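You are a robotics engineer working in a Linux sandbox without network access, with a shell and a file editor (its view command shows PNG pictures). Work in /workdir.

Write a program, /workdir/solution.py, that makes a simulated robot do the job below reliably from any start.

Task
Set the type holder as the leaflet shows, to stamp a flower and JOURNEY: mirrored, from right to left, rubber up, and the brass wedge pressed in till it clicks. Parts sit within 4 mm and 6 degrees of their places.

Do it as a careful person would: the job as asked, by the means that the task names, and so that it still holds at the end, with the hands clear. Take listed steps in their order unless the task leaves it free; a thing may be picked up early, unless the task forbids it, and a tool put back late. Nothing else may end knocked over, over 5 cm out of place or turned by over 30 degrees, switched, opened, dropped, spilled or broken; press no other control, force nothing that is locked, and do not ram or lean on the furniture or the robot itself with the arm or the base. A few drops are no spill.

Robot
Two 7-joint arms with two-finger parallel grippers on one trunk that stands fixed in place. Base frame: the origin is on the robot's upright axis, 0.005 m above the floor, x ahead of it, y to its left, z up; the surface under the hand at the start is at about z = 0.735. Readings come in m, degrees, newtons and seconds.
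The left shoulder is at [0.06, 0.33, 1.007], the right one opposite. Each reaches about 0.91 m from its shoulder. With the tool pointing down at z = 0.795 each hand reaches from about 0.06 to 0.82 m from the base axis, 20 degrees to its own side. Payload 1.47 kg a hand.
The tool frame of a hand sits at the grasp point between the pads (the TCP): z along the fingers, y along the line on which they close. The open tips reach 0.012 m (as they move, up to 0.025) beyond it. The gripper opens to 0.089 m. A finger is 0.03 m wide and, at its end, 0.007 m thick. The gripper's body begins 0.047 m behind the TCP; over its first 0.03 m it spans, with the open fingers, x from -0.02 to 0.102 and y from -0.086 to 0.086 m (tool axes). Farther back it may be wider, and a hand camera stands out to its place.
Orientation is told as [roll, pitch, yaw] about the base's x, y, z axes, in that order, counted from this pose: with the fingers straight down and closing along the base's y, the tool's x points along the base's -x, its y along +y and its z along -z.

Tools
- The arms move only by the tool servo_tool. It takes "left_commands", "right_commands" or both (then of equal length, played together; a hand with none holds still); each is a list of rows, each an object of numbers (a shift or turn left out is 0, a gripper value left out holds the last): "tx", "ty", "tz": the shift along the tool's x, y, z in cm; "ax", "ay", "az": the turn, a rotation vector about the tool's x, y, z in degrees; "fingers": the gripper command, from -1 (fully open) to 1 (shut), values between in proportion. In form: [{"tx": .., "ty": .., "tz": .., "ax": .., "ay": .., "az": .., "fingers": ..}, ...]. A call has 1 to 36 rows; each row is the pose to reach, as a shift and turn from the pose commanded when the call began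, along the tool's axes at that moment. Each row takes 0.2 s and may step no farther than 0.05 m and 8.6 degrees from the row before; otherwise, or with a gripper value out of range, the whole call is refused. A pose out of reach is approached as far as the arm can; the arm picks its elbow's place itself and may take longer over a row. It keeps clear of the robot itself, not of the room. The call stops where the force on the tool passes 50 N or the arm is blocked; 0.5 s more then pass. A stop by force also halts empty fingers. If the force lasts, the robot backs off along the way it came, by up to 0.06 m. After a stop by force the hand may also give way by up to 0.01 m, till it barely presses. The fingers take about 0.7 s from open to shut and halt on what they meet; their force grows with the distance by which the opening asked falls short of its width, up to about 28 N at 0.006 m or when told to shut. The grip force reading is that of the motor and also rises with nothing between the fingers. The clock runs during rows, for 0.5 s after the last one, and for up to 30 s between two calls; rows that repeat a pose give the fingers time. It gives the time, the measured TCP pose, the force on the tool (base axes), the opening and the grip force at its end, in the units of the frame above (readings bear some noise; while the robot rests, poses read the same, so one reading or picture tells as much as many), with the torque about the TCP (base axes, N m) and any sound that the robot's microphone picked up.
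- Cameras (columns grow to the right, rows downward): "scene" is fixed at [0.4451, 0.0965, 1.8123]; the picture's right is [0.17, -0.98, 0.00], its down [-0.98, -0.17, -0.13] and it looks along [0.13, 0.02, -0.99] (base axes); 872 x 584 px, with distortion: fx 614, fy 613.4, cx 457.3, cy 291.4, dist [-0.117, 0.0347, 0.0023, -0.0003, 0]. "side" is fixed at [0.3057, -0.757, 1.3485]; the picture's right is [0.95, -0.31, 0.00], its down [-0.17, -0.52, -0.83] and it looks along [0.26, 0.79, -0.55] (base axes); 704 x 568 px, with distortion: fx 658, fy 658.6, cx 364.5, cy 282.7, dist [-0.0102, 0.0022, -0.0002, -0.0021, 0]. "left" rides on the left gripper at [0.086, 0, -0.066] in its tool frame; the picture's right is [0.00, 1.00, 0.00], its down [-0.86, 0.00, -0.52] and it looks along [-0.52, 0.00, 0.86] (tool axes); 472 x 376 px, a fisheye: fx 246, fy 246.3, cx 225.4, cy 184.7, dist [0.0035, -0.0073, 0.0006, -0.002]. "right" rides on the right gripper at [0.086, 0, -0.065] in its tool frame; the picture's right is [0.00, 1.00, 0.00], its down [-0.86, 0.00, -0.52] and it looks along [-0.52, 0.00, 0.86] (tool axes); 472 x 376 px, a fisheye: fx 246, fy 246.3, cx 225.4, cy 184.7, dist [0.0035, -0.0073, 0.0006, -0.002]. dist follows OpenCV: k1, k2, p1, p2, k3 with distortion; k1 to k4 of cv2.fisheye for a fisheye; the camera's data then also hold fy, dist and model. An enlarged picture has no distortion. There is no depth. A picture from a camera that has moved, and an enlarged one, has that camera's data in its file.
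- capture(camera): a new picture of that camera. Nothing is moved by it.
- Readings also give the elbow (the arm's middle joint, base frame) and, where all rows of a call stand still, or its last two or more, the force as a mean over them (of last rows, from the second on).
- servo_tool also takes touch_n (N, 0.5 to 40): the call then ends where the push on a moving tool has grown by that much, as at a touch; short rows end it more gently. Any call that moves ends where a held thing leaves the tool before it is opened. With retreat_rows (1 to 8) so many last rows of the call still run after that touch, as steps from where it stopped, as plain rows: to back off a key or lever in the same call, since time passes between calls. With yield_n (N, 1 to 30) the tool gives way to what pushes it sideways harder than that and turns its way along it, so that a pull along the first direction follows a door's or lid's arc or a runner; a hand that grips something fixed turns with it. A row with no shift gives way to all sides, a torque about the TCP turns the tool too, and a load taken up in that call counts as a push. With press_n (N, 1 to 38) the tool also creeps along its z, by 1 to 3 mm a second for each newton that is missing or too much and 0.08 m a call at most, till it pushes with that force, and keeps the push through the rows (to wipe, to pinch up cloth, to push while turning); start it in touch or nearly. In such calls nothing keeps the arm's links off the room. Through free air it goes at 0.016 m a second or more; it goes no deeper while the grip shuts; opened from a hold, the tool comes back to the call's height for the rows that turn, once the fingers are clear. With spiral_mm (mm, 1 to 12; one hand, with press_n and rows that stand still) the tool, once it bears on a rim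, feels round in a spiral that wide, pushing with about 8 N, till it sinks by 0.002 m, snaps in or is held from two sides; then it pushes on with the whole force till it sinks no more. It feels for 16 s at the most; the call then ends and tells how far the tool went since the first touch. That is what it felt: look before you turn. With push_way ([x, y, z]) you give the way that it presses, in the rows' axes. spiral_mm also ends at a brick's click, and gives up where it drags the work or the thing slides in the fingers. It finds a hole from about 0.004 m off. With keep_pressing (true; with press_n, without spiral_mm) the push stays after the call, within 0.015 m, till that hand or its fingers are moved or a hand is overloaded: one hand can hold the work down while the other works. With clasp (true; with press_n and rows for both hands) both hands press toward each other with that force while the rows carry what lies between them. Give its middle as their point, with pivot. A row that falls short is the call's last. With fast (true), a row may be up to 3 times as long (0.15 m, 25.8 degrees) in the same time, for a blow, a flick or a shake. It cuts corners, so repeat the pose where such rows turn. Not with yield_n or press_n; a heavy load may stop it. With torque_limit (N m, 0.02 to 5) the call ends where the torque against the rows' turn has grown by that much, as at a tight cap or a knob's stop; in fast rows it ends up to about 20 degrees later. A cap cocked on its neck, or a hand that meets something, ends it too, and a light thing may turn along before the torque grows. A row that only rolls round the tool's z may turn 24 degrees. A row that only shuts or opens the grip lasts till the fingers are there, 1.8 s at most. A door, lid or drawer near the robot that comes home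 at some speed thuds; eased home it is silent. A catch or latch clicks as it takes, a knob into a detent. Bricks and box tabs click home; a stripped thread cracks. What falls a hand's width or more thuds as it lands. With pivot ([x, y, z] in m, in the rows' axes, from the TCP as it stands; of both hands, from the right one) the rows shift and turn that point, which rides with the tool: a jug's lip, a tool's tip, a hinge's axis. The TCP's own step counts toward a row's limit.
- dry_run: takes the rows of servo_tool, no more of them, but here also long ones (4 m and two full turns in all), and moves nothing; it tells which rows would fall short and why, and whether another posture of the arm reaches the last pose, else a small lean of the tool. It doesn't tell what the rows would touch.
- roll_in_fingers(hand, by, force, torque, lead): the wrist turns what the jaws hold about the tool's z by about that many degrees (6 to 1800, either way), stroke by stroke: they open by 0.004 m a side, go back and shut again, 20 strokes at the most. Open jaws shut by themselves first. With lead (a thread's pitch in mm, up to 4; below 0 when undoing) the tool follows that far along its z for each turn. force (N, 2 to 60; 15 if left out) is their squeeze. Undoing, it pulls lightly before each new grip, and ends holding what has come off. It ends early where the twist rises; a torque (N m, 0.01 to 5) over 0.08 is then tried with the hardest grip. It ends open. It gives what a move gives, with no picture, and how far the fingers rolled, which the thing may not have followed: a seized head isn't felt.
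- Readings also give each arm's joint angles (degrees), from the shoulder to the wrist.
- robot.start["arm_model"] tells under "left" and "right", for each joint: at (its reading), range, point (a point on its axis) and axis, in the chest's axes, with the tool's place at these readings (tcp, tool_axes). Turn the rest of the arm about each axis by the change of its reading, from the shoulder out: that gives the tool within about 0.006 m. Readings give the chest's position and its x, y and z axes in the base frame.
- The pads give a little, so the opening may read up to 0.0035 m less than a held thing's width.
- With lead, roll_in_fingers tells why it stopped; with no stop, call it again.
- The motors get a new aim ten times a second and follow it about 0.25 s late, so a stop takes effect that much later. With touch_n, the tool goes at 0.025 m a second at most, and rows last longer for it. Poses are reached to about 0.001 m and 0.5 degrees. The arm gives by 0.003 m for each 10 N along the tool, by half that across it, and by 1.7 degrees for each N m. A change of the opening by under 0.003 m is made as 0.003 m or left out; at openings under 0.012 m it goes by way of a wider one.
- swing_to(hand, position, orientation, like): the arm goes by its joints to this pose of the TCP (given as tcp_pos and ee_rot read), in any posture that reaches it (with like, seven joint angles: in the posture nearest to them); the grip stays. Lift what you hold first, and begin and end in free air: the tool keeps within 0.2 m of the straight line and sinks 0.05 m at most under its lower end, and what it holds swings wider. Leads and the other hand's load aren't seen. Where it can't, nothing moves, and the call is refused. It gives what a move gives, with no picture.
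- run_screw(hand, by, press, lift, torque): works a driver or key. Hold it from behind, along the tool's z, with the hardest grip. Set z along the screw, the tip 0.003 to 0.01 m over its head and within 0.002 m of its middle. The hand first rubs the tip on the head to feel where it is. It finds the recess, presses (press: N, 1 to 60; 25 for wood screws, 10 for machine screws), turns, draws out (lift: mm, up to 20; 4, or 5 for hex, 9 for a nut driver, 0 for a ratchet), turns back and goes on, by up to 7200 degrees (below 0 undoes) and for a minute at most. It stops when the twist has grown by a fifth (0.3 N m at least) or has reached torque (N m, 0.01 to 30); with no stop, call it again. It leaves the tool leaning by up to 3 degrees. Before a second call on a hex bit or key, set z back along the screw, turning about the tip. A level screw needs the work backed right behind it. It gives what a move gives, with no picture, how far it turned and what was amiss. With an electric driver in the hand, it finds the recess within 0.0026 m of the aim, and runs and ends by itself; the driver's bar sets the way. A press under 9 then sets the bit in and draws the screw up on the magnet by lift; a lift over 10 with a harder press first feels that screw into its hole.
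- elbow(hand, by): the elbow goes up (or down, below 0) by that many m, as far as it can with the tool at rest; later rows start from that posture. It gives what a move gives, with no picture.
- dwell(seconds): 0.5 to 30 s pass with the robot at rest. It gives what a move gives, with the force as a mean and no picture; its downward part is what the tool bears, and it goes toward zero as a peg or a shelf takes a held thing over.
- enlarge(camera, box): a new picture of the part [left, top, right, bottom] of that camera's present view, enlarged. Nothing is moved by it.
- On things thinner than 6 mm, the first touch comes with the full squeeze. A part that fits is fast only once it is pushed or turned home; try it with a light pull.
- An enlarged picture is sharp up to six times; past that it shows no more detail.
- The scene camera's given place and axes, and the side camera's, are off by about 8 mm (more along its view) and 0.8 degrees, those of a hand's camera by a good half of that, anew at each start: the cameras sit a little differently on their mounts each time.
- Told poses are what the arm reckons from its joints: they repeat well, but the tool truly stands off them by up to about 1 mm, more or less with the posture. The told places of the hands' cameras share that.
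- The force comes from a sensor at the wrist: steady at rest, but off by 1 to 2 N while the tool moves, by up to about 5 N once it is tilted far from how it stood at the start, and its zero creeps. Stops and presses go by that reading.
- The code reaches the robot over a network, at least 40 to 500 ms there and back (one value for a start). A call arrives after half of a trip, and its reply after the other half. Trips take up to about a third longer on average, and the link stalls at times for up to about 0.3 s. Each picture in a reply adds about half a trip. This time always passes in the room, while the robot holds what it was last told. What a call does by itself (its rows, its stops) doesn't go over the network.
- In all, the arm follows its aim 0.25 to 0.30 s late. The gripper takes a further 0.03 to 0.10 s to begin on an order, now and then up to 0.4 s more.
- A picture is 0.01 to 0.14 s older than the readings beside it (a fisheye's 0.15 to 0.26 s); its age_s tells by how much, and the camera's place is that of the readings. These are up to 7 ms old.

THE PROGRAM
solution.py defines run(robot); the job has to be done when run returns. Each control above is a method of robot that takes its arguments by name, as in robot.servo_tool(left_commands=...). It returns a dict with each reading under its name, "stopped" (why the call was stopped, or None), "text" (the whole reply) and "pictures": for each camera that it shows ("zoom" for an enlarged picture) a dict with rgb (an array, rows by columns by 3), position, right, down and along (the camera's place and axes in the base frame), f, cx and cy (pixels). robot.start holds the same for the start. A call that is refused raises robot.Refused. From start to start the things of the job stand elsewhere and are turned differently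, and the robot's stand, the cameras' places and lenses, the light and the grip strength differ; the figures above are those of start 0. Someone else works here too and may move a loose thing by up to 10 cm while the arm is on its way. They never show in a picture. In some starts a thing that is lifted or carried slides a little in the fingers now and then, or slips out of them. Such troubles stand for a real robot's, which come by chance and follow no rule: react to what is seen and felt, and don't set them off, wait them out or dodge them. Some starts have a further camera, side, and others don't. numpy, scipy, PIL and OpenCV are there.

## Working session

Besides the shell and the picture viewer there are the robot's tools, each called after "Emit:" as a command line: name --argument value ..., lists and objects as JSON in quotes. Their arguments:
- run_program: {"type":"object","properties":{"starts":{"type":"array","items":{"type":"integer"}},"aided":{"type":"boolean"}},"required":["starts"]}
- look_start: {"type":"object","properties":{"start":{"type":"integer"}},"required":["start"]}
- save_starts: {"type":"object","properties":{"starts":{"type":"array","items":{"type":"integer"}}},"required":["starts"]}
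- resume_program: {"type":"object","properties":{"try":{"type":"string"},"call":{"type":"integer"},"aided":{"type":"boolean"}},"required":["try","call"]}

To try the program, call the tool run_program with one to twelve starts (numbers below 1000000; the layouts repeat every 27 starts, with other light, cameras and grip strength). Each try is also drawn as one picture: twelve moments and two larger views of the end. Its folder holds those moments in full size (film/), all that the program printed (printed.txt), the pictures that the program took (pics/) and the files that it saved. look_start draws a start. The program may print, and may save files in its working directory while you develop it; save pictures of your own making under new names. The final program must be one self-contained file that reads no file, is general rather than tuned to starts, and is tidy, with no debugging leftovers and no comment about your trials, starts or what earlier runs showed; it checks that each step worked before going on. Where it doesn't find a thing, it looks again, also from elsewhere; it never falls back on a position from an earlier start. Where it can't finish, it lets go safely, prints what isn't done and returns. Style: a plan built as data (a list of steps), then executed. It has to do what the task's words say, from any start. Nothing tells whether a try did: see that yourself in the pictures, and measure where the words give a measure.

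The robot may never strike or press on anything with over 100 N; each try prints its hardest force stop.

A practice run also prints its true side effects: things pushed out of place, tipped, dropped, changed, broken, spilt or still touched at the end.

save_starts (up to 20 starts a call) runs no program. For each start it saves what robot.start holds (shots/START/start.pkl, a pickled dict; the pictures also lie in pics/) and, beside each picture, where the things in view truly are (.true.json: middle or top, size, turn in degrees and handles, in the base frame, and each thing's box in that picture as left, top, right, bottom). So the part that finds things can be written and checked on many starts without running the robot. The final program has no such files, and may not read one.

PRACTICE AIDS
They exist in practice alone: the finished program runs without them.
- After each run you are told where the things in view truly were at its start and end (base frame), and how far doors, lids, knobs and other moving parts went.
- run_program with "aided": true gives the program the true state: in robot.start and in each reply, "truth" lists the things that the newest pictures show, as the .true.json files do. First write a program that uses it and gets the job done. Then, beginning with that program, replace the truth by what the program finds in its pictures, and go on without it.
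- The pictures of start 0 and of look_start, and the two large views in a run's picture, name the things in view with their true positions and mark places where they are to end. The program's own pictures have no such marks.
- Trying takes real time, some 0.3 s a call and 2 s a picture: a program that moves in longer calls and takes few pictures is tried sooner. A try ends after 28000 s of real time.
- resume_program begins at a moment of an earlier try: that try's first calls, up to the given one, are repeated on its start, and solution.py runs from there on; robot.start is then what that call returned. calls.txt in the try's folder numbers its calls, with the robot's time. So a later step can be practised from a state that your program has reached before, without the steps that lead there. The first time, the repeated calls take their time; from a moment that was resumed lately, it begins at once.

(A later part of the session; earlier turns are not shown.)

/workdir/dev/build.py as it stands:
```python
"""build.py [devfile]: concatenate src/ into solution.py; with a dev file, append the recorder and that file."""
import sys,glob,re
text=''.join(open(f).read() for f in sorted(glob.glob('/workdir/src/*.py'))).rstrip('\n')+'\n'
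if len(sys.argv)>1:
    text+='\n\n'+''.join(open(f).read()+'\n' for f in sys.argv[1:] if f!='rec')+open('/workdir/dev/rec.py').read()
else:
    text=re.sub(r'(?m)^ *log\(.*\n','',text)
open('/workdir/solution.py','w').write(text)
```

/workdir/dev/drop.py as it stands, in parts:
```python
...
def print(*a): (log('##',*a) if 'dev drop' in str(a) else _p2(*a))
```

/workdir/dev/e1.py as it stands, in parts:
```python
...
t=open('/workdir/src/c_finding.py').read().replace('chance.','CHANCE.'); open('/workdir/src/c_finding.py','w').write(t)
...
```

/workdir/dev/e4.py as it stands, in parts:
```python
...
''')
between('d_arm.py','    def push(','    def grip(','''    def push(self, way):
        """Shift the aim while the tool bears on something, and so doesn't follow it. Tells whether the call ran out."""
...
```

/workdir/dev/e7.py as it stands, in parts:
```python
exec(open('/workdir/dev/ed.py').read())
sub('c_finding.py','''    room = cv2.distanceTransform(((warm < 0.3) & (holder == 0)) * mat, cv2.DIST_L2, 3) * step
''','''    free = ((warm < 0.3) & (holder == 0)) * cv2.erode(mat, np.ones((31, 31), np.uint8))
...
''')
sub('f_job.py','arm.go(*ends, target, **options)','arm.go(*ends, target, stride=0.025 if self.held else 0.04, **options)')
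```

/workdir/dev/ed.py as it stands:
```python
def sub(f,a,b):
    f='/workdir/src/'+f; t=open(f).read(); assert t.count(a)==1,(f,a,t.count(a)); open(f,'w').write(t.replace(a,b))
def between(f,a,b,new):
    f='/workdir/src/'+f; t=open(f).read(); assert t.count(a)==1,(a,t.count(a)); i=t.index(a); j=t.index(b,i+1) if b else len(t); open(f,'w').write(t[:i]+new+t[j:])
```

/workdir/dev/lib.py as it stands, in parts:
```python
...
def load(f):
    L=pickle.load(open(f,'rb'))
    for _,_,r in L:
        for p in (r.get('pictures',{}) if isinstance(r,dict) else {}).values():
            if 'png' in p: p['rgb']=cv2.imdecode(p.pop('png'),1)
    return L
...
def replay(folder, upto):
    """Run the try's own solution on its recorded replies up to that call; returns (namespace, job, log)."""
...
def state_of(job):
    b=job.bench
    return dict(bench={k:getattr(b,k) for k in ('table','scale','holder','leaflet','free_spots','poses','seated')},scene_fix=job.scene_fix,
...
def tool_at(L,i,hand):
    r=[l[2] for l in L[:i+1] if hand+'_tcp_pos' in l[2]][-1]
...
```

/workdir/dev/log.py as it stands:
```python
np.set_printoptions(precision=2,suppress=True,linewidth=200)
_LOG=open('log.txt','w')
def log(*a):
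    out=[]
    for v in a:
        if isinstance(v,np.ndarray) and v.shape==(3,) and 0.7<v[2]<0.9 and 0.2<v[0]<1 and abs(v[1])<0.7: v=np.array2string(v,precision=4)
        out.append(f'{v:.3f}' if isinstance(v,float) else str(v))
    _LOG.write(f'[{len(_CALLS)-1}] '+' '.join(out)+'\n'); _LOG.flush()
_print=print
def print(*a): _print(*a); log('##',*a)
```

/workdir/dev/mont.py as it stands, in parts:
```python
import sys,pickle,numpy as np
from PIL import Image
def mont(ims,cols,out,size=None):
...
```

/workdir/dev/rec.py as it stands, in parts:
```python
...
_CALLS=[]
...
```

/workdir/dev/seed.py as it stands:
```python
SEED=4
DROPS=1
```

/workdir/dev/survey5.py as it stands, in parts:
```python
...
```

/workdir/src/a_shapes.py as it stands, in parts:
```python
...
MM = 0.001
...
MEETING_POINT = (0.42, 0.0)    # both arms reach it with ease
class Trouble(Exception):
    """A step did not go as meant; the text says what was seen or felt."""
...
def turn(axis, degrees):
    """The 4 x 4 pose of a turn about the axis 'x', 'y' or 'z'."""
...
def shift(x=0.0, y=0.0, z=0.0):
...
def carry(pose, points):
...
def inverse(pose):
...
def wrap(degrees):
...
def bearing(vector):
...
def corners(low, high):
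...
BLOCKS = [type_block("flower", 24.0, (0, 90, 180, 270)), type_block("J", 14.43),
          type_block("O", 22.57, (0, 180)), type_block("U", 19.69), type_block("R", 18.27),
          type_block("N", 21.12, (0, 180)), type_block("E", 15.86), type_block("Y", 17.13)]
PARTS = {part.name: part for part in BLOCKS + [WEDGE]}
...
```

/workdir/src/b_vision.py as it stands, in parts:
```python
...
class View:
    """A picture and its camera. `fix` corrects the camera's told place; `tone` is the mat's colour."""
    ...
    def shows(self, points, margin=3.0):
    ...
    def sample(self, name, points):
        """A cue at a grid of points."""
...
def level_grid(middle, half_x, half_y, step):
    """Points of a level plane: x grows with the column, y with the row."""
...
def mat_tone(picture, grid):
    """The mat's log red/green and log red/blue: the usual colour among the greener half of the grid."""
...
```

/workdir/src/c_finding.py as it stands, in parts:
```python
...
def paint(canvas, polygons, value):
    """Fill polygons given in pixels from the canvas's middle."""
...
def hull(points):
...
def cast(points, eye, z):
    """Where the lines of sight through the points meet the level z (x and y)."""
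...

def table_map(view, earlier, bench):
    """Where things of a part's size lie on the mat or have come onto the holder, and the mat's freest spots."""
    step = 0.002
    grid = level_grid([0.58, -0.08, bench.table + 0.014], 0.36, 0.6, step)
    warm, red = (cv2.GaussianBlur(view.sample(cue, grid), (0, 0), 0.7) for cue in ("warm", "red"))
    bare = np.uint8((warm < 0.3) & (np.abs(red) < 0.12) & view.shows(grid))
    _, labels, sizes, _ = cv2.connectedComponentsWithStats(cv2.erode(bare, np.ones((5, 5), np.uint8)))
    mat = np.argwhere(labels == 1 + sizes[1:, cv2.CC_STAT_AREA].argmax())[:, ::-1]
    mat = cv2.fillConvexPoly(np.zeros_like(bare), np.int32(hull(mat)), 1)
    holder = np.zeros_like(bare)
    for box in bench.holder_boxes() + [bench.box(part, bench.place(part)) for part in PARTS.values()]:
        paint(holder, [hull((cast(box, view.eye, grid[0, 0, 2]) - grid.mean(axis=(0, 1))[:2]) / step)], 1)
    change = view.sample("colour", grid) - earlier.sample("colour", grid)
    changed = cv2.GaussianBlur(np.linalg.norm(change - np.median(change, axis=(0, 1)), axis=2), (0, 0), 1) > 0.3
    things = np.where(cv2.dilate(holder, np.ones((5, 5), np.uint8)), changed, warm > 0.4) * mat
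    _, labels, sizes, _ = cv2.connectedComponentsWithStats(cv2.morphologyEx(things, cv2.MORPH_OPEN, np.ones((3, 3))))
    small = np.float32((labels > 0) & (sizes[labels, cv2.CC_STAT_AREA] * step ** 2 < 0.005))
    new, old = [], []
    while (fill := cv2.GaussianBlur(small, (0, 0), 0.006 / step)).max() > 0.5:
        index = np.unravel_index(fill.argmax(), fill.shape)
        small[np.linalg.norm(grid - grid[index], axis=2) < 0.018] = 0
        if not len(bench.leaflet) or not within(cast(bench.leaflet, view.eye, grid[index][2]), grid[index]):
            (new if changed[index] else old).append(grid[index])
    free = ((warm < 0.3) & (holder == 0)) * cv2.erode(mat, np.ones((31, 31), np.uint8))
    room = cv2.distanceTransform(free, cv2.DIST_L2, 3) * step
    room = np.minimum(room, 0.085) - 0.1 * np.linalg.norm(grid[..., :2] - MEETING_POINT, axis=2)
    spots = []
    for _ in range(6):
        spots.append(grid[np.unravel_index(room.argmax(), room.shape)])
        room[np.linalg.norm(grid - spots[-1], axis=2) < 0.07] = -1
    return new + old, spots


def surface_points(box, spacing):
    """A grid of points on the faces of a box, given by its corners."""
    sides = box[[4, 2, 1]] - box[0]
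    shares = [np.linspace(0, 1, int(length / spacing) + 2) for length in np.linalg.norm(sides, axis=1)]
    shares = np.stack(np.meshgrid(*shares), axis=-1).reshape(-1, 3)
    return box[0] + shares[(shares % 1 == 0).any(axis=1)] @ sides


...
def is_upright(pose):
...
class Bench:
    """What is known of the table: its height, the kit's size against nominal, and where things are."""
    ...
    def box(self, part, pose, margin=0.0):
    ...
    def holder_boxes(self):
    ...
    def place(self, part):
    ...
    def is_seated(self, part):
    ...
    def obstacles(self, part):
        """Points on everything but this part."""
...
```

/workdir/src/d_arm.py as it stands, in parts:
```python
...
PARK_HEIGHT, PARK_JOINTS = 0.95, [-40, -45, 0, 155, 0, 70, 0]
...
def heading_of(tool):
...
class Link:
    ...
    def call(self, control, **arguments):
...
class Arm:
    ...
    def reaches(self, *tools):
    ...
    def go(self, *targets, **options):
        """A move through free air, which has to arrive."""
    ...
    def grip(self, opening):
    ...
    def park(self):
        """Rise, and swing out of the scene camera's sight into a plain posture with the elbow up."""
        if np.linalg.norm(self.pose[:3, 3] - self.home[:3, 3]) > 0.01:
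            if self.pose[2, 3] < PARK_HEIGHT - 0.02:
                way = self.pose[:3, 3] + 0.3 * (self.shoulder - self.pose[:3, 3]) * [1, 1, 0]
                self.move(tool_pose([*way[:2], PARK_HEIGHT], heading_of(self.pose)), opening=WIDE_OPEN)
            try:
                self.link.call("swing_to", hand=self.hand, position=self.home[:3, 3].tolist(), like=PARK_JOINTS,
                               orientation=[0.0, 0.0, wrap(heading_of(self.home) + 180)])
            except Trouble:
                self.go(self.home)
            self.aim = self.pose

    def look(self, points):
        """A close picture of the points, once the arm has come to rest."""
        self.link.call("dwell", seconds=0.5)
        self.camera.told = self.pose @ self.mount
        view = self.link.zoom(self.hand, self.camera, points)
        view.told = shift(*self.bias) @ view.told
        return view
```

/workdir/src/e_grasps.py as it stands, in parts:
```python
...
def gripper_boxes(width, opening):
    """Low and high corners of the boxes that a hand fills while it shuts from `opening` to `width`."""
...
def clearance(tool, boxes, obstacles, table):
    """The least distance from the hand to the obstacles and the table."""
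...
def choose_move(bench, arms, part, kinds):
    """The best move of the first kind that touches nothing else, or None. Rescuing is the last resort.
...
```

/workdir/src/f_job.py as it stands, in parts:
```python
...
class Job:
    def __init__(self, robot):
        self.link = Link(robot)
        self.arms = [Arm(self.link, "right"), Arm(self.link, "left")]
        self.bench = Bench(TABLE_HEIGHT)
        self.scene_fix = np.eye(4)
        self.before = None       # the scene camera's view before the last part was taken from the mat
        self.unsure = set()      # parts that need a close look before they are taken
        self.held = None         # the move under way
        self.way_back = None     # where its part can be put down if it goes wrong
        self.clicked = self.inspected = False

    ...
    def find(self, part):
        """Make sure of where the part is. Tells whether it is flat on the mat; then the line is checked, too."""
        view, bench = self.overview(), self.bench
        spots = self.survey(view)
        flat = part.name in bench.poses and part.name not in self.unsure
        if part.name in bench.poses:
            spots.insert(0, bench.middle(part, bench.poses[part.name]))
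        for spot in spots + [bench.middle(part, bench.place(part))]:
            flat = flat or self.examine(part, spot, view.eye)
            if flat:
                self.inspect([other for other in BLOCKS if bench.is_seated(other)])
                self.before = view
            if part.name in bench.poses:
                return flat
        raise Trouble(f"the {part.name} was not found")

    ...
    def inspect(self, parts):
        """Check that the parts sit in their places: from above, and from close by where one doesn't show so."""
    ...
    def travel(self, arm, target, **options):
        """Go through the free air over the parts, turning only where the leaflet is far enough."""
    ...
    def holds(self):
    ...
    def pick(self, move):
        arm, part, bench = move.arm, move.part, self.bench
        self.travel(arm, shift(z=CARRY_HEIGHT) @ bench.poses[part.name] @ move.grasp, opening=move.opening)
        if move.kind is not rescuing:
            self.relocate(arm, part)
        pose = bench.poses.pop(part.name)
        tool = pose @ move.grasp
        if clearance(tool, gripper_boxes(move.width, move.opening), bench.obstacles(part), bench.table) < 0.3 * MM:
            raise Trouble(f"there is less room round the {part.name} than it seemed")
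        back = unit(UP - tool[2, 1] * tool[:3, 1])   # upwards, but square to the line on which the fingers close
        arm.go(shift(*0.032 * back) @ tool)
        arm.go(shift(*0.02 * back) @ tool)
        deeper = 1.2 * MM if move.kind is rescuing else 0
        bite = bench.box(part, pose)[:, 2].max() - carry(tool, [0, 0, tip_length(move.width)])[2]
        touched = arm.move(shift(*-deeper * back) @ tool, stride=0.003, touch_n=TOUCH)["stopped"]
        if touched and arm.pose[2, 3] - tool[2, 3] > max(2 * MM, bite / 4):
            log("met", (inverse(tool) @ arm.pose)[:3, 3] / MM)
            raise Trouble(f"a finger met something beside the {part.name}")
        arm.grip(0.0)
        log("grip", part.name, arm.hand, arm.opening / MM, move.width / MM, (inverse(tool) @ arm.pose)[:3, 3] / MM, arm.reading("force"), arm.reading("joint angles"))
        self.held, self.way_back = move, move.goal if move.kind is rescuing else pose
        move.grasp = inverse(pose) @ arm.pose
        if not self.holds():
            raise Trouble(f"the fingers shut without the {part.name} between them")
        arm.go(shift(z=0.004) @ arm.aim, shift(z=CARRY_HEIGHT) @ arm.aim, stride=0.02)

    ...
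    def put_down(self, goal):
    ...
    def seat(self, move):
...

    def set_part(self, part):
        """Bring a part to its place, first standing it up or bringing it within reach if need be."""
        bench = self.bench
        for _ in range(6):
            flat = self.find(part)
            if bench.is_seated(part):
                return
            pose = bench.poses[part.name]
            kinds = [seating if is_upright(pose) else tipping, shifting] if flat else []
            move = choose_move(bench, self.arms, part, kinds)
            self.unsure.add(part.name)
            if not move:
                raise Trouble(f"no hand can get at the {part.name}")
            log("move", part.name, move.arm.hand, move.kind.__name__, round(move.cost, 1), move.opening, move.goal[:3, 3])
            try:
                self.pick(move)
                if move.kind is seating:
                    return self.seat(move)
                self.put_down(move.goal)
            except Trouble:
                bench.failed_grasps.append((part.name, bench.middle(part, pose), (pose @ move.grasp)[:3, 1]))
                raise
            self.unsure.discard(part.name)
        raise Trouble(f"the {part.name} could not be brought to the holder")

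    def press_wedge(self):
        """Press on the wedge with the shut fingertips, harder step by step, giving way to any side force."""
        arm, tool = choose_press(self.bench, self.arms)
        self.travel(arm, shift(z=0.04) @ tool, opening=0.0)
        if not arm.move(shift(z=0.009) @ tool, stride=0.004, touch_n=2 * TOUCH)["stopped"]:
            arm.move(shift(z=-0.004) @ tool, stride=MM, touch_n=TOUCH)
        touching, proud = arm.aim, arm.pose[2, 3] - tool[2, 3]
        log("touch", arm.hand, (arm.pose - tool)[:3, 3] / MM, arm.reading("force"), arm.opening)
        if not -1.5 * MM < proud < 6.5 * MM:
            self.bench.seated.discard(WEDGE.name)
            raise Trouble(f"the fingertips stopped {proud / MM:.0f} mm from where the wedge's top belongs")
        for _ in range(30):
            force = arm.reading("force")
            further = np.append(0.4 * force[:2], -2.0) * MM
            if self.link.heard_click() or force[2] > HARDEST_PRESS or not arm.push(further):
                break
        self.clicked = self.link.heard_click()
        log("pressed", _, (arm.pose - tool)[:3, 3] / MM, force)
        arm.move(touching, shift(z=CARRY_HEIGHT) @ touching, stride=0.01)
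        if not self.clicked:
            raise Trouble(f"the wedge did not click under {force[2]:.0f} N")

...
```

View /workdir/my/t57.png

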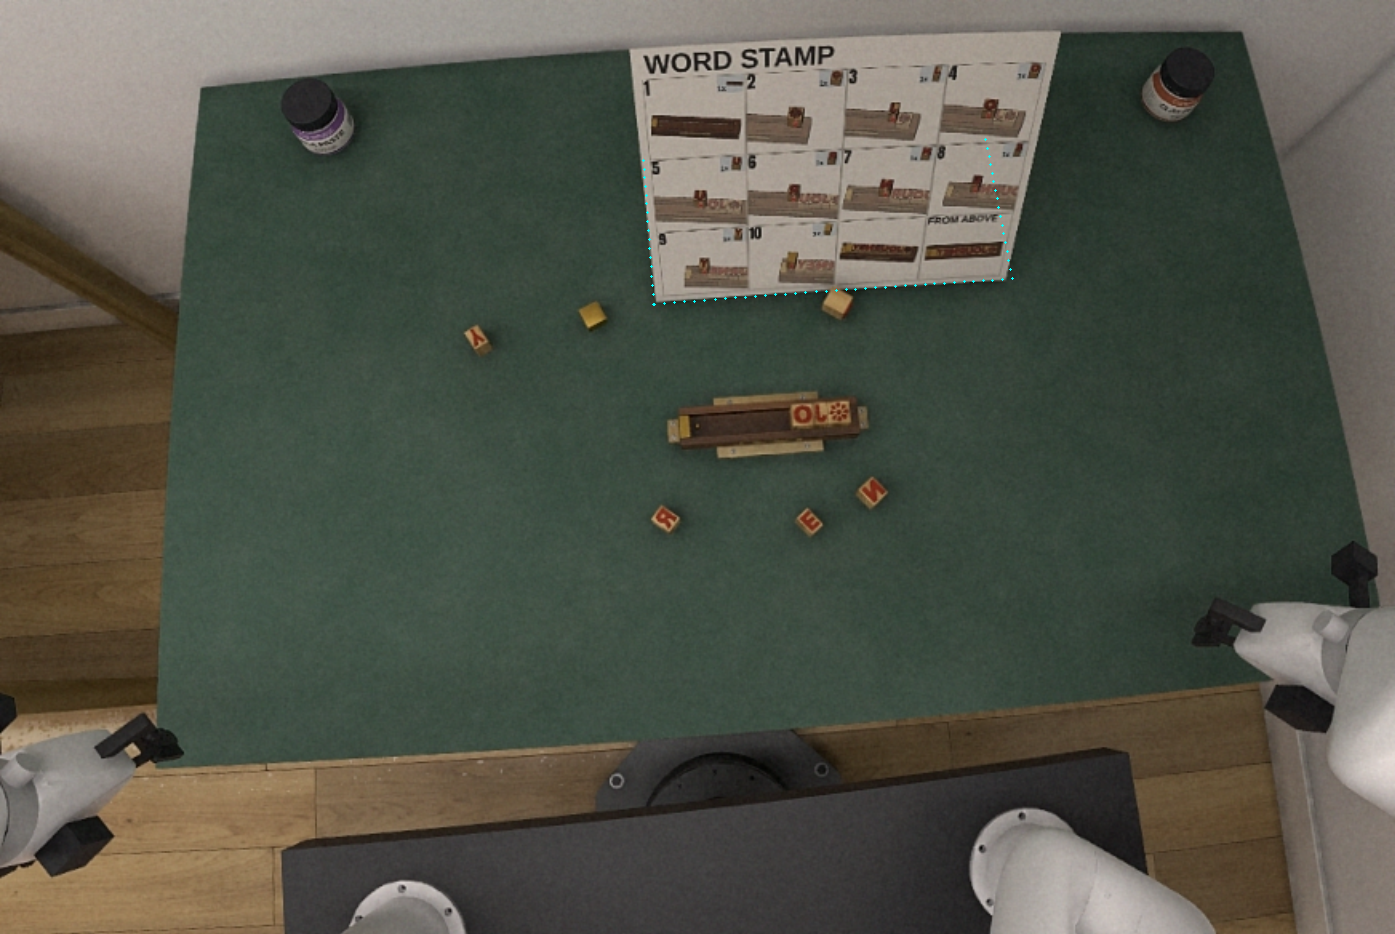

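```bash
cd /workdir && cat > dev/t58.py <<'E'
import sys; sys.path.insert(0,'/workdir/dev')
from lib import *
D=pickle.load(open('/workdir/dev/surveys.pkl','rb'))
for name,d in D.items():
    b=Bench(**d['st']['bench']); fix=d['st']['scene_fix']
    v=View(d['scene'],fix,mat_tone(d['scene'],level_grid([0.55,0,b.table],0.2,0.35,0.004)))
    w=[np.median(v.sample('warm',level_grid(np.array([*t['centre'][:2],b.table+0.014]),0.008,0.008,0.002))) for t in d['truth'] if 'block' in t['name'] or 'wedge' in t['name']]
    foot=b.leaflet[b.leaflet[:,2]<b.table+0.001]; n=int(np.argmax(np.linalg.norm(np.diff(foot,axis=0),axis=1)>0.05)); foot=foot[3:n-3]
    prof=[np.median(v.sample('warm',(foot+[dx*MM,0,0])[None])) for dx in range(-12,13,2)]
    print(name,'parts',np.round([min(w),max(w)],2),'edge',' '.join(f'{p:.1f}' for p in prof))
E
python3 dev/t58.py
```

```text
018_start27 parts [0.84 1.3 ] edge 0.0 0.0 0.0 0.1 0.2 0.2 0.3 0.3 0.3 0.3 0.3 0.3 0.3
018_start28 parts [0.95 1.33] edge 0.0 0.0 0.0 0.0 0.0 0.2 0.3 0.4 0.4 0.4 0.4 0.4 0.4
018_start29 parts [1.19 1.56] edge 0.0 0.0 0.0 0.1 0.3 0.4 0.5 0.5 0.5 0.5 0.5 0.5 0.5
018_start30 parts [0.96 1.46] edge -0.0 0.0 0.0 0.1 0.2 0.3 0.3 0.4 0.4 0.4 0.4 0.4 0.4
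018_start31 parts [1.   1.71] edge 0.0 0.0 0.0 0.0 0.1 0.3 0.4 0.4 0.5 0.5 0.5 0.5 0.5
018_start32 parts [1.06 1.81] edge 0.0 0.0 0.1 0.2 0.3 0.4 0.4 0.4 0.4 0.4 0.4 0.4 0.4
018_start33 parts [1.   1.46] edge 0.0 0.0 0.0 0.1 0.2 0.2 0.3 0.3 0.3 0.3 0.3 0.3 0.3
018_start34 parts [1.05 1.61] edge 0.0 0.0 0.0 0.0 0.1 0.2 0.3 0.4 0.4 0.4 0.4 0.4 0.4
018_start36 parts [1.04 1.58] edge -0.0 0.0 0.0 0.0 0.1 0.2 0.3 0.3 0.3 0.3 0.3 0.3 0.3
018_start37 parts [1.09 1.73] edge 0.0 0.0 0.0 0.1 0.2 0.4 0.4 0.5 0.5 0.5 0.5 0.5 0.5
018_start38 parts [0.9  1.46] edge 0.0 0.0 0.0 0.0 0.1 0.2 0.2 0.3 0.3 0.3 0.3 0.3 0.3
018_start39 parts [0.97 1.59] edge 0.0 0.0 0.1 0.2 0.3 0.3 0.4 0.4 0.4 0.4 0.4 0.4 0.4
020_start41 parts [1.05 1.49] edge 0.0 0.0 0.0 0.0 0.1 0.3 0.4 0.4 0.4 0.4 0.4 0.4 0.4
020_start57 parts [1.25 1.98] edge -0.0 -0.0 -0.0 -0.0 0.0 0.1 0.3 0.4 0.4 0.4 0.4 0.4 0.5
```

```bash
cd /workdir && python3 - <<'E'
import sys; sys.path.insert(0,'dev')
from ed import *
between('c_finding.py','def table_map','def surface_points','''def table_map(view, earlier, bench):
    """The spots where things of a part's size lie, the newly come ones first, and the mat's freest spots.

    On the mat, things show by their colour; against the holder and the leaflet, by the change since the earlier view.
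    """
    step, middle = 0.002, np.array([0.58, -0.08, bench.table + 0.014])
    grid = level_grid(middle, 0.36, 0.6, step)
    warm, red = (cv2.GaussianBlur(view.sample(cue, grid), (0, 0), 0.7) for cue in ("warm", "red"))
    bare = np.uint8((warm < 0.3) & (np.abs(red) < 0.12) & view.shows(grid))
    _, labels, sizes, _ = cv2.connectedComponentsWithStats(cv2.erode(bare, np.ones((5, 5), np.uint8)))
    mat = np.argwhere(labels == 1 + sizes[1:, cv2.CC_STAT_AREA].argmax())[:, ::-1]
    mat = cv2.fillConvexPoly(np.zeros_like(bare), np.int32(hull(mat)), 1)
    covered, line = np.zeros_like(bare), [bench.box(part, bench.place(part)) for part in PARTS.values()]
    for points in filter(len, [*bench.holder_boxes(), *line, bench.leaflet]):
        paint(covered, [hull((cast(points, view.eye, middle[2]) - middle[:2]) / step)], 1)
    change = view.sample("colour", grid) - earlier.sample("colour", grid)
    changed = cv2.GaussianBlur(np.linalg.norm(change - np.median(change, axis=(0, 1)), axis=2), (0, 0), 1) > 0.3
    things = np.where(cv2.dilate(covered, np.ones((5, 5), np.uint8)), changed, warm > 0.4) * mat
    _, labels, sizes, _ = cv2.connectedComponentsWithStats(cv2.morphologyEx(things, cv2.MORPH_OPEN, np.ones((3, 3))))
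    small = np.float32((labels > 0) & (sizes[labels, cv2.CC_STAT_AREA] * step ** 2 < 0.005))
    new, old = [], []
    while (fill := cv2.GaussianBlur(small, (0, 0), 0.006 / step)).max() > 0.5:
        index = np.unravel_index(fill.argmax(), fill.shape)
        small[np.linalg.norm(grid - grid[index], axis=2) < 0.018] = 0
        (new if changed[index] else old).append(grid[index])
    free = ((warm < 0.3) & (covered == 0)) * cv2.erode(mat, np.ones((31, 31), np.uint8))
    room = cv2.distanceTransform(free, cv2.DIST_L2, 3) * step
    room = np.minimum(room, 0.085) - 0.1 * np.linalg.norm(grid[..., :2] - MEETING_POINT, axis=2)
    spots = []
    for _ in range(6):
        spots.append(grid[np.unravel_index(room.argmax(), room.shape)])
        room[np.linalg.norm(grid - spots[-1], axis=2) < 0.07] = -1
    return new + old, spots


''')
between('d_arm.py','            try:\n                self.link.call("swing_to"','    def look(','''            home = {"position": self.home[:3, 3].tolist(), "orientation": [0.0, 0.0, wrap(heading_of(self.home) + 180)]}
            try:
                self.link.call("swing_to", hand=self.hand, like=PARK_JOINTS, **home)
            except Trouble:
                self.go(self.home)
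                self.link.call("swing_to", hand=self.hand, like=PARK_JOINTS, **home)
            self.aim = self.pose

''')
sub('f_job.py','''        self.before = None       # the scene camera's view before the last part was taken from the mat
        self.unsure = set()      # parts that need a close look before they are taken
''','''        self.before = None       # the scene camera's latest view in which no part was astray
        self.unsure = set()      # parts that need a close look before they are taken
        self.taken = set()       # parts that have been picked up and not seen flat on the mat since
''')
sub('f_job.py','''            if flat:
                self.inspect([other for other in BLOCKS if bench.is_seated(other)])
                self.before = view
''','''            if flat:
                self.taken.discard(part.name)
                self.inspect([other for other in BLOCKS if bench.is_seated(other)])
                self.before = view if self.taken <= bench.seated else self.before
''')
sub('f_job.py','''        move.grasp = inverse(pose) @ arm.pose
        if not self.holds():''','''        self.taken.add(part.name)
        move.grasp = inverse(pose) @ arm.pose
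        if not self.holds():''')
between('f_job.py','    def set_part(','    def press_wedge','''    def move_on(self, part, flat):
        """Seat the part, or else stand it up, bring it within reach or fetch it from where it fell."""
        bench, pose = self.bench, self.bench.poses[part.name]
        move = choose_move(bench, self.arms, part, [seating if is_upright(pose) else tipping, shifting] if flat else [])
        self.unsure.add(part.name)
        if not move:
            raise Trouble(f"no hand can get at the {part.name}")
        log("move", part.name, move.arm.hand, move.kind.__name__, round(move.cost, 1), move.opening, move.goal[:3, 3])
        try:
            self.pick(move)
            if move.kind is seating:
                self.seat(move)
            else:
                self.put_down(move.goal)
                self.unsure.discard(part.name)
        except Trouble:
            bench.failed_grasps.append((part.name, bench.middle(part, pose), (pose @ move.grasp)[:3, 1]))
            raise

    def set_part(self, part):
        """Bring a part to its place, or back to the mat while the line before it has a gap."""
        bench, names = self.bench, list(PARTS)
        earlier, later = names[:names.index(part.name)], names[names.index(part.name) + 1:]
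        bench.seated.discard(part.name)
        for _ in range(6 + len(later)):
            flat = self.find(part)
            if bench.is_seated(part) if bench.seated.issuperset(earlier) else flat:
                return
            bench.seated.discard(part.name)
            if in_the_way := [name for name in later if name in self.taken | bench.seated]:
                self.set_part(PARTS[in_the_way[-1]])
            else:
                self.move_on(part, flat)
            if bench.is_seated(part):
                return
        raise Trouble(f"the {part.name} could not be brought to the holder")

''')
E
printf 'SEED=4\nDROPS=0\n' > dev/seed.py && python3 dev/build.py dev/log.py dev/seed.py dev/drop.py && python3 dev/survey5.py 2>&1 | tail -15; sed -n '315,324p' runs/021_start57/calls.txt; sed -n '198,206p' runs/021_start60/calls.txt
```

```text
018_start27 9 {'wedge'} 0 err 4.1 2.4
018_start28 9 {'wedge'} 1 err 3.7 3.1
018_start29 9 {'wedge'} 0 err 1.9 1.3
018_start30 9 {'wedge'} 0 err 3.1 2.4
018_start31 9 {'wedge'} 1 err 1.2 0.9
018_start32 9 {'wedge'} 0 err 2.6 0.6
018_start33 9 {'wedge'} 0 err 1.2 1.4
018_start34 9 {'wedge'} 0 err 4.8 3.0
018_start36 9 {'wedge'} 0 err 2.1 1.9
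018_start37 9 {'wedge'} 0 err 3.3 2.1
018_start38 9 {'wedge'} 0 err 2.2 3.6
018_start39 9 {'wedge'} 0 err 2.4 2.8
020_start41 9 {'wedge'} 0 err 3.6 1.9
020_start57 9 {'wedge'} 1 err 1.4 3.2
315 466.9 s servo_tool
316 468.1 s servo_tool
317 469.5 s servo_tool
318 471.8 s servo_tool
319 472.8 s servo_tool
320 473.8 s servo_tool
321 475.5 s servo_tool
322 478.4 s swing_to
323 478.5 s capture
324 478.8 s enlarge
198 339.7 s servo_tool
199 343.0 s servo_tool
200 345.4 s servo_tool
201 349.1 s servo_tool
202 350.3 s servo_tool
203 352.0 s servo_tool
204 354.0 s servo_tool
205 357.8 s swing_to
206 358.0 s capture
```

Emit:
resume_program --try "021_start57" --call 322 --aided true

```text
start 57: the program ran to its end; ended at 484 s after 0 calls; force stops 0; side effects: none; picture: runs/022_start57/film.png
truly, at the start (base frame, m): flower type block middle [0.8, 0.079, 0.762], turned 129.0 degrees; letter j type block middle [0.627, -0.35, 0.762], turned 165.0 degrees; letter o type block middle [0.676, -0.148, 0.762], turned -135.0 degrees; letter u type block middle [0.635, -0.296, 0.762], turned -42.0 degrees; letter r type block middle [0.473, 0.015, 0.762], turned -42.0 degrees; letter n type block middle [0.479, -0.214, 0.762], turned -53.0 degrees; letter e type block middle [0.453, -0.141, 0.762], turned 127.0 degrees; letter y type block middle [0.704, 0.209, 0.762], turned 117.0 degrees; brass wedge middle [0.721, 0.076, 0.756], turned -67.0 degrees; type holder middle [0.571, -0.11, 0.76], turned -92.0 degrees
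truly, at the end (base frame, m): flower type block middle [0.569, -0.186, 0.774], turned 178.0 degrees; letter j type block middle [0.497, -0.107, 0.755], turned 57.0 degrees; letter o type block middle [0.569, -0.149, 0.778], turned -94.0 degrees; letter u type block middle [0.708, -0.161, 0.762], turned -96.0 degrees; letter r type block middle [0.473, 0.015, 0.762], turned -42.0 degrees; letter n type block middle [0.479, -0.214, 0.762], turned -53.0 degrees; letter e type block middle [0.449, -0.142, 0.762], turned 130.0 degrees; letter y type block middle [0.704, 0.209, 0.762], turned 117.0 degrees; brass wedge middle [0.721, 0.076, 0.756], turned -67.0 degrees
Traceback (most recent call last):
  File "solution.py", line 1744, in run
    try: _run(r)
         ~~~~^^^
  File "solution.py", line 1679, in run
    job, tries = Job(robot), Counter()
                 ~~~^^^^^^^
  File "solution.py", line 1246, in __init__
    self.arms = [Arm(self.link, "right"), Arm(self.link, "left")]
                 ~~~^^^^^^^^^^^^^^^^^^^^
  File "solution.py", line 949, in __init__
    self.camera = View(start["pictures"][hand], np.eye(4), None)
                       ~~~~~~~~~~~~~~~~~^^^^^^
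KeyError: 'right'

real 0 cpu 0
```

```bash
cd /workdir && cat > dev/scen.py <<'E'
# dev: pull the flower out once the O is set; let later parts fall at the leaflet's foot
_done=set(); _seat2=Job.seat
def _staging(self,move):
    b,arm,name=self.bench,move.arm,move.part.name
    if name in ('U','R','N','E','Y','wedge') and name not in _done:
        _done.add(name); rng=np.random.default_rng([SEED,int(b.table*1e5),len(_done)])
        foot=b.leaflet[b.leaflet[:,2]<b.table+0.001]; n=int(np.argmax(np.linalg.norm(np.diff(foot,axis=0),axis=1)>0.05))
        for p in rng.permutation(foot[2:n-2]):
            goal=move.goal.copy(); goal[:3,3]=p+[-rng.uniform(8,16)*MM,0,0.035]
            tool=goal@move.grasp
            if arm.reaches(shift(0.02)@tool) and clearance(tool,gripper_boxes(0.024,0.045),b.obstacles(move.part),b.table)>0.001:
                self.travel(arm,shift(z=0.02)@tool); arm.go(tool); arm.grip(0.045); self.held=None
                raise Trouble('dev drop')
    _seat2(self,move)
    if name=='O' and name not in _done:
        _done.add(name); b.seated.discard('flower'); self.move_on(PARTS['flower'],False)
Job.seat=_staging
E
python3 dev/build.py dev/log.py dev/seed.py dev/drop.py dev/scen.py; rm -f runs/018*/calls.pkl.bak
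```

```text
(no output)
```

Emit:
run_program --starts '[57,55,63,64]' --aided true

```text
start 57: the program ran to its end; ended at 1077 s after 715 calls; force stops 0; side effects: none; picture: runs/023_start57/film.png
truly, at the start (base frame, m): flower type block middle [0.8, 0.079, 0.762], turned 129.0 degrees; letter j type block middle [0.627, -0.35, 0.762], turned 165.0 degrees; letter o type block middle [0.676, -0.148, 0.762], turned -135.0 degrees; letter u type block middle [0.635, -0.296, 0.762], turned -42.0 degrees; letter r type block middle [0.473, 0.015, 0.762], turned -42.0 degrees; letter n type block middle [0.479, -0.214, 0.762], turned -53.0 degrees; letter e type block middle [0.453, -0.141, 0.762], turned 127.0 degrees; letter y type block middle [0.704, 0.209, 0.762], turned 117.0 degrees; brass wedge middle [0.721, 0.076, 0.756], turned -67.0 degrees; type holder middle [0.571, -0.11, 0.76], turned -92.0 degrees
truly, at the end (base frame, m): flower type block middle [0.568, -0.186, 0.774], turned 178.0 degrees; letter j type block middle [0.569, -0.166, 0.774], turned -92.0 degrees; letter o type block middle [0.569, -0.147, 0.774], turned -93.0 degrees; letter u type block middle [0.571, -0.125, 0.774], turned -93.0 degrees; letter r type block middle [0.572, -0.105, 0.774], turned -93.0 degrees; letter n type block middle [0.572, -0.085, 0.774], turned -93.0 degrees; letter e type block middle [0.573, -0.066, 0.774], turned -93.0 degrees; letter y type block middle [0.574, -0.049, 0.774], turned -93.0 degrees; brass wedge middle [0.574, -0.03, 0.772], turned 88.0 degrees
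Done.
real 784 cpu 29

start 55: the program ran to its end; ended at 972 s after 637 calls; force stops 0; side effects: none; picture: runs/023_start55/film.png
truly, at the start (base frame, m): flower type block middle [0.472, 0.02, 0.755], turned -125.0 degrees; letter j type block middle [0.597, -0.345, 0.755], turned -49.0 degrees; letter o type block middle [0.584, -0.266, 0.755], turned -107.0 degrees; letter u type block middle [0.571, -0.544, 0.755], turned -94.0 degrees; letter r type block middle [0.472, 0.093, 0.755], turned 4.0 degrees; letter n type block middle [0.467, -0.197, 0.755], turned 1.0 degrees; letter e type block middle [0.444, -0.109, 0.755], turned -37.0 degrees; letter y type block middle [0.378, -0.1, 0.755], turned -10.0 degrees; brass wedge middle [0.674, 0.076, 0.749], turned 177.0 degrees; type holder middle [0.537, -0.132, 0.753], turned -91.0 degrees
truly, at the end (base frame, m): flower type block middle [0.537, -0.204, 0.767], turned -91.0 degrees; letter j type block middle [0.537, -0.185, 0.767], turned -91.0 degrees; letter o type block middle [0.538, -0.166, 0.767], turned -91.0 degrees; letter u type block middle [0.538, -0.146, 0.767], turned -91.0 degrees; letter r type block middle [0.538, -0.127, 0.767], turned -91.0 degrees; letter n type block middle [0.538, -0.108, 0.767], turned 89.0 degrees; letter e type block middle [0.539, -0.09, 0.767], turned -91.0 degrees; letter y type block middle [0.539, -0.073, 0.767], turned -91.0 degrees; brass wedge middle [0.539, -0.057, 0.764], turned -91.0 degrees
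set the N block: a finger met something beside the N
set the N block: a finger met something beside the N
set the N block: a finger met something beside the N
Done.
real 703 cpu 20

start 63: the program ran to its end; ended at 1950 s after 1156 calls; force stops 0; side effects: none; picture: runs/023_start63/film.png
truly, at the start (base frame, m): flower type block middle [0.48, -0.027, 0.761], turned 9.0 degrees; letter j type block middle [0.67, -0.243, 0.761], turned 6.0 degrees; letter o type block middle [0.516, -0.181, 0.761], turned 13.0 degrees; letter u type block middle [0.588, -0.25, 0.761], turned -166.0 degrees; letter r type block middle [0.673, 0.215, 0.761], turned 103.0 degrees; letter n type block middle [0.643, -0.305, 0.761], turned -101.0 degrees; letter e type block middle [0.666, -0.126, 0.761], turned 21.0 degrees; letter y type block middle [0.612, 0.174, 0.761], turned -141.0 degrees; brass wedge middle [0.664, -0.011, 0.754], turned 62.0 degrees; type holder middle [0.579, -0.103, 0.758], turned -90.0 degrees
truly, at the end (base frame, m): flower type block middle [0.58, -0.178, 0.772], turned 88.0 degrees; letter j type block middle [0.58, -0.158, 0.772], turned -90.0 degrees; letter o type block middle [0.58, -0.138, 0.772], turned 90.0 degrees; letter u type block middle [0.58, -0.116, 0.772], turned -90.0 degrees; letter r type block middle [0.58, -0.097, 0.772], turned -90.0 degrees; letter n type block middle [0.58, -0.077, 0.772], turned -90.0 degrees; letter e type block middle [0.58, -0.058, 0.772], turned -90.0 degrees; letter y type block middle [0.58, -0.041, 0.772], turned -90.0 degrees; brass wedge middle [0.58, -0.024, 0.77], turned 90.0 degrees
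set the U block: a finger met something beside the U
set the U block: a finger met something beside the U
set the U block: a finger met something beside the U
set the R block: a finger met something beside the R
set the Y block: a finger met something beside the Y
set the Y block: a finger met something beside the Y
set the Y block: a finger met something beside the Y
Done.
real 1309 cpu 58

start 64: the program ran to its end; ended at 1095 s after 654 calls; force stops 0; side effects: none; picture: runs/023_start64/film.png
truly, at the start (base frame, m): flower type block middle [0.63, 0.01, 0.756], turned -19.0 degrees; letter j type block middle [0.397, -0.285, 0.756], turned -63.0 degrees; letter o type block middle [0.567, 0.14, 0.756], turned -23.0 degrees; letter u type block middle [0.631, -0.214, 0.756], turned -141.0 degrees; letter r type block middle [0.522, 0.042, 0.756], turned 10.0 degrees; letter n type block middle [0.525, -0.263, 0.756], turned 89.0 degrees; letter e type block middle [0.645, -0.048, 0.756], turned 102.0 degrees; letter y type block middle [0.516, 0.149, 0.756], turned 94.0 degrees; brass wedge middle [0.622, 0.066, 0.75], turned 104.0 degrees; type holder middle [0.574, -0.097, 0.754], turned -91.0 degrees; leaflet middle [0.832, -0.089, 0.882], turned -91.0 degrees
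truly, at the end (base frame, m): flower type block middle [0.573, -0.171, 0.768], turned -1.0 degrees; letter j type block middle [0.574, -0.151, 0.768], turned -92.0 degrees; letter o type block middle [0.574, -0.132, 0.768], turned -92.0 degrees; letter u type block middle [0.575, -0.11, 0.768], turned -91.0 degrees; letter r type block middle [0.575, -0.09, 0.768], turned -91.0 degrees; letter n type block middle [0.575, -0.07, 0.768], turned -91.0 degrees; letter e type block middle [0.576, -0.051, 0.768], turned -91.0 degrees; letter y type block middle [0.576, -0.034, 0.768], turned -91.0 degrees; brass wedge middle [0.576, -0.018, 0.765], turned 89.0 degrees
Done.
real 759 cpu 20
```

```bash
cd /workdir && for s in 55 63; do echo == $s; grep -E "move|met |##|grip" runs/023_start$s/log.txt | grep -B3 -A2 "met " | grep -v "^--" | cut -c1-110; done; grep -c "dev drop" runs/023*/log.txt; grep " move " runs/023_start64/log.txt | head -14 | cut -c1-50
```

```text
== 55
[377] grip N right 23.500 23.517 [-0.35 -0.36  0.27] [ 0.3 -0.2  0.6] [ -8.5  14.   25.7 136.  -11.6  32.1  26
[381] ## set the N block: dev drop
[398] move N right seating 3.300 0.038 [ 0.5383 -0.1076  0.7532]
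[404] met [ -0.51  -0.45 -11.02]
[404] ## set the N block: a finger met something beside the N
[421] move N right seating 6.900 0.038 [ 0.5383 -0.1076  0.7532]
[427] met [ 0.39 -0.18 -9.62]
[427] ## set the N block: a finger met something beside the N
[444] move N right seating 13.400 0.038 [ 0.5383 -0.1076  0.7532]
[450] met [ -0.11   0.21 -11.1 ]
[450] ## set the N block: a finger met something beside the N
[467] move N right rescuing 2.100 0.035 [0.42   0.     0.7419]
[472] grip N right 20.900 20.695 [-0.63 -0.65  0.95] [0.5 0.5 0.6] [ -1.4  41.2  22.9  98.1 -37.3  34.2  50. ]
== 63
[281] grip U right 24.400 24.659 [-0.09 -1.28  0.11] [ 0.  -0.1  0.5] [ -8.1  28.8  18.  111.1 -12.8  42.3   3
[285] ## set the U block: dev drop
[302] move U right tipping 4.600 0.039 [ 0.42   -0.0025  0.7486]
[308] met [-1.58 -0.51 -5.89]
[308] ## set the U block: a finger met something beside the U
[325] move U right tipping 11.100 0.039 [ 0.42   -0.0025  0.7486]
[331] met [-1.52  0.12 -6.38]
[331] ## set the U block: a finger met something beside the U
[348] move U right tipping 17.500 0.039 [ 0.42   -0.0025  0.7486]
[354] met [-4.47 -0.75 -8.36]
[354] ## set the U block: a finger met something beside the U
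[371] move U right rescuing 2.400 0.043 [ 0.42   -0.0143  0.7569]
[376] grip U right 28.400 28.563 [-0.64  0.23  1.95] [-0.1  0.2 -0.3] [ -2.8  43.9  19.8  94.  -29.1  31.8  28
[452] grip R left 24.400 24.659 [ 0.2  -0.02 -0.06] [ 0.3 -0.6  0.3] [ -6.5  44.6  23.   86.3 -20.   53.4 125.
[457] ## set the R block: dev drop
[474] move R left shifting 2.900 0.039 [0.4343 0.     0.7562]
[480] met [ 0.48 -0.27 -9.62]
[480] ## set the R block: a finger met something beside the R
[497] move R left shifting 3.300 0.043 [ 0.42   -0.0143  0.7562]
[504] grip R left 28.400 28.563 [-0.01 -0.42 -0.69] [ 0.4 -0.7  0.2] [ -3.3  42.7  19.7  95.4 -28.   31.3  25.
[787] grip Y left 24.400 24.659 [-0.17 -0.3  -0.27] [-0.3 -0.3  0.8] [ -7.   36.5  25.6 100.8 -20.2  47.6  66.
[791] ## set the Y block: dev drop
[808] move Y left seating 3.100 0.039 [ 0.5794 -0.0409  0.7587]
[814] met [  0.97   0.1  -11.71]
[814] ## set the Y block: a finger met something beside the Y
[831] move Y left seating 8.100 0.039 [ 0.5794 -0.0409  0.7587]
[837] met [ -0.06   0.56 -12.34]
[837] ## set the Y block: a finger met something beside the Y
[854] move Y left seating 13.300 0.039 [ 0.5794 -0.0409  0.7587]
[860] met [ 1.05  0.68 -8.4 ]
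[860] ## set the Y block: a finger met something beside the Y
[877] move Y left rescuing 2.100 0.032 [0.42   0.     0.7468]
[882] grip Y left 17.600 17.600 [ 1.05 -1.17  0.3 ] [ 0.1 -0.4  0.4] [ -2.1  44.   22.   91.8 -35.4  36.9  48.
runs/023_start55/log.txt:2
runs/023_start57/log.txt:3
runs/023_start63/log.txt:6
runs/023_start64/log.txt:4
[63] move flower right seating 1.600 0.039 [ 0.572
[87] move J right seating 2.200 0.039 [ 0.573  -0.
[112] move O left seating 1.800 0.039 [ 0.5734 -0.
[132] move flower right rescuing 1.500 0.039 [ 0.4
[160] move O right rescuing 2.000 0.039 [ 0.38   -
[188] move J right rescuing 1.400 0.029 [0.3821 0.
[206] move flower right seating 1.600 0.039 [ 0.57
[230] move J right seating 2.100 0.039 [ 0.573  -0
[254] move O right seating 1.400 0.039 [ 0.5734 -0
[278] move U right seating 1.300 0.039 [ 0.574  -0
[306] move U right tipping 5.600 0.032 [ 0.42   -0
[324] move U right seating 2.000 0.039 [ 0.574  -0
[349] move R left seating 1.200 0.039 [ 0.5744 -0.
[373] move N right seating 1.600 0.039 [ 0.5749 -0
```

```bash
cd /workdir && cat > dev/t59.py <<'E'
import sys; sys.path.insert(0,'/workdir/dev')
from lib import *
ims=[]
for folder,calls in (('023_start55',[404,427,450]),('023_start63',[308,331,354,480,814,837,860])):
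    ns,job,L=replay(folder,60); st=state_of(job); b=Bench(**st['bench'])
    foot=b.leaflet[b.leaflet[:,2]<b.table+0.001]; F=shift(*foot[0])@turn('z',bearing(foot[5]-foot[0])-90)
    T=[t for l in L if 'truth' in l[2] for t in (l[2]['truth']['things'] if isinstance(l[2]['truth'],dict) else l[2]['truth']) if 'leaflet' in t['name']]
    print(folder,T[0] if T else None, carry(inverse(F),T[0]['centre']) if T else '', T[-1]['centre'])
    for i in calls:
        hand='left' if 'left_commands' in L[i][1] else 'right'
        tool=shift(*st['arms'][hand]['bias'])@tool_at(L,i,hand); op=L[i][2][hand+'_finger_gap']
        out=[]
        for lo,hi in gripper_boxes(op,op):
            c=carry(inverse(F)@tool,corners(lo,hi)); k=np.argmax(c[:,0]-0.6*c[:,2]); out.append((round((c[k,0]-0.6*c[k,2])/MM),round(c[k,0]/MM),round(c[k,2]/MM)))
        print(i,sorted(out)[::-1][:4],L[i][2][hand+'_force'],L[i][2][hand+'_moment'],L[i][2]['stopped'][:60])
        ims.append(L[max(j for j in range(i) if L[j][0]=='enlarge')][2]['pictures']['zoom']['rgb'])
    j=[j for j in range(calls[0]) if L[j][0]=='enlarge' and L[j][1]['camera']!='scene'][-4:-1]
    ims+=[L[k][2]['pictures']['zoom']['rgb'] for k in j]
mont(ims,6,'/workdir/my/t59.png',260)
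E
python3 dev/t59.py
```

```text
023_start55 {'name': 'leaflet', 'centre': [0.801, -0.194, 0.88], 'size': [0.438, 0.201, 0.276], 'yaw': -87.0, 'tilt': 0, 'foot_top_z': [0.742, 1.018]} [0.0992 0.2317 0.1381] [0.801, -0.194, 0.88]
404 [(-4, 55, 99), (-6, 11, 28), (-8, 17, 41), (-15, 29, 73)] [-0.1, -0.1, 0.5] [0.04, 0.0, 0.01] stopped in row 5 (right hand): the force on the tool changed
427 [(-4, 55, 98), (-5, 11, 27), (-8, 16, 40), (-15, 28, 72)] [-0.9, -0.4, 0.5] [0.05, -0.05, -0.01] stopped in row 6 (right hand): the force on the tool changed
450 [(-5, 55, 99), (-6, 11, 28), (-9, 16, 41), (-16, 28, 73)] [-0.1, -0.1, 0.0] [0.03, 0.0, 0.0] stopped in row 6 (right hand): the force on the tool changed
023_start63 {'name': 'leaflet', 'centre': [0.831, -0.03, 0.89], 'size': [0.455, 0.208, 0.287], 'yaw': -89.0, 'tilt': 0, 'foot_top_z': [0.746, 1.033]} [0.099  0.2383 0.1432] [0.834, -0.03, 0.89]
308 [(-9, 41, 84), (-11, -1, 16), (-13, 4, 28), (-20, 16, 60)] [0.4, 0.0, 0.2] [-0.02, 0.06, 0.01] stopped in row 6 (right hand): the force on the tool changed
331 [(-9, 42, 84), (-10, 0, 16), (-12, 5, 29), (-19, 17, 60)] [-0.4, 0.1, 0.3] [-0.05, 0.04, 0.02] stopped in row 7 (right hand): the force on the tool changed
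354 [(-7, 40, 78), (-9, -1, 14), (-11, 4, 26), (-18, 16, 56)] [0.7, -0.1, 0.0] [0.02, 0.08, -0.01] stopped in row 5 (right hand): the force on the tool changed
480 [(-5, 49, 89), (-6, 5, 18), (-8, 10, 31), (-16, 22, 63)] [0.2, -0.7, 0.3] [0.12, 0.03, 0.0] stopped in row 6 (left hand): the force on the tool changed 
814 [(-6, 55, 101), (-6, 11, 29), (-9, 17, 42), (-16, 28, 74)] [-0.5, -0.4, 0.3] [0.05, -0.02, 0.02] stopped in row 5 (left hand): the force on the tool changed 
837 [(-5, 56, 100), (-6, 12, 30), (-8, 17, 43), (-15, 29, 75)] [-0.1, -0.4, 0.1] [0.04, 0.01, 0.02] stopped in row 5 (left hand): the force on the tool changed 
860 [(-4, 55, 97), (-5, 11, 26), (-7, 16, 39), (-15, 28, 71)] [-0.2, -0.5, 0.4] [0.06, 0.04, 0.0] stopped in row 6 (left hand): the force on the tool changed 
```

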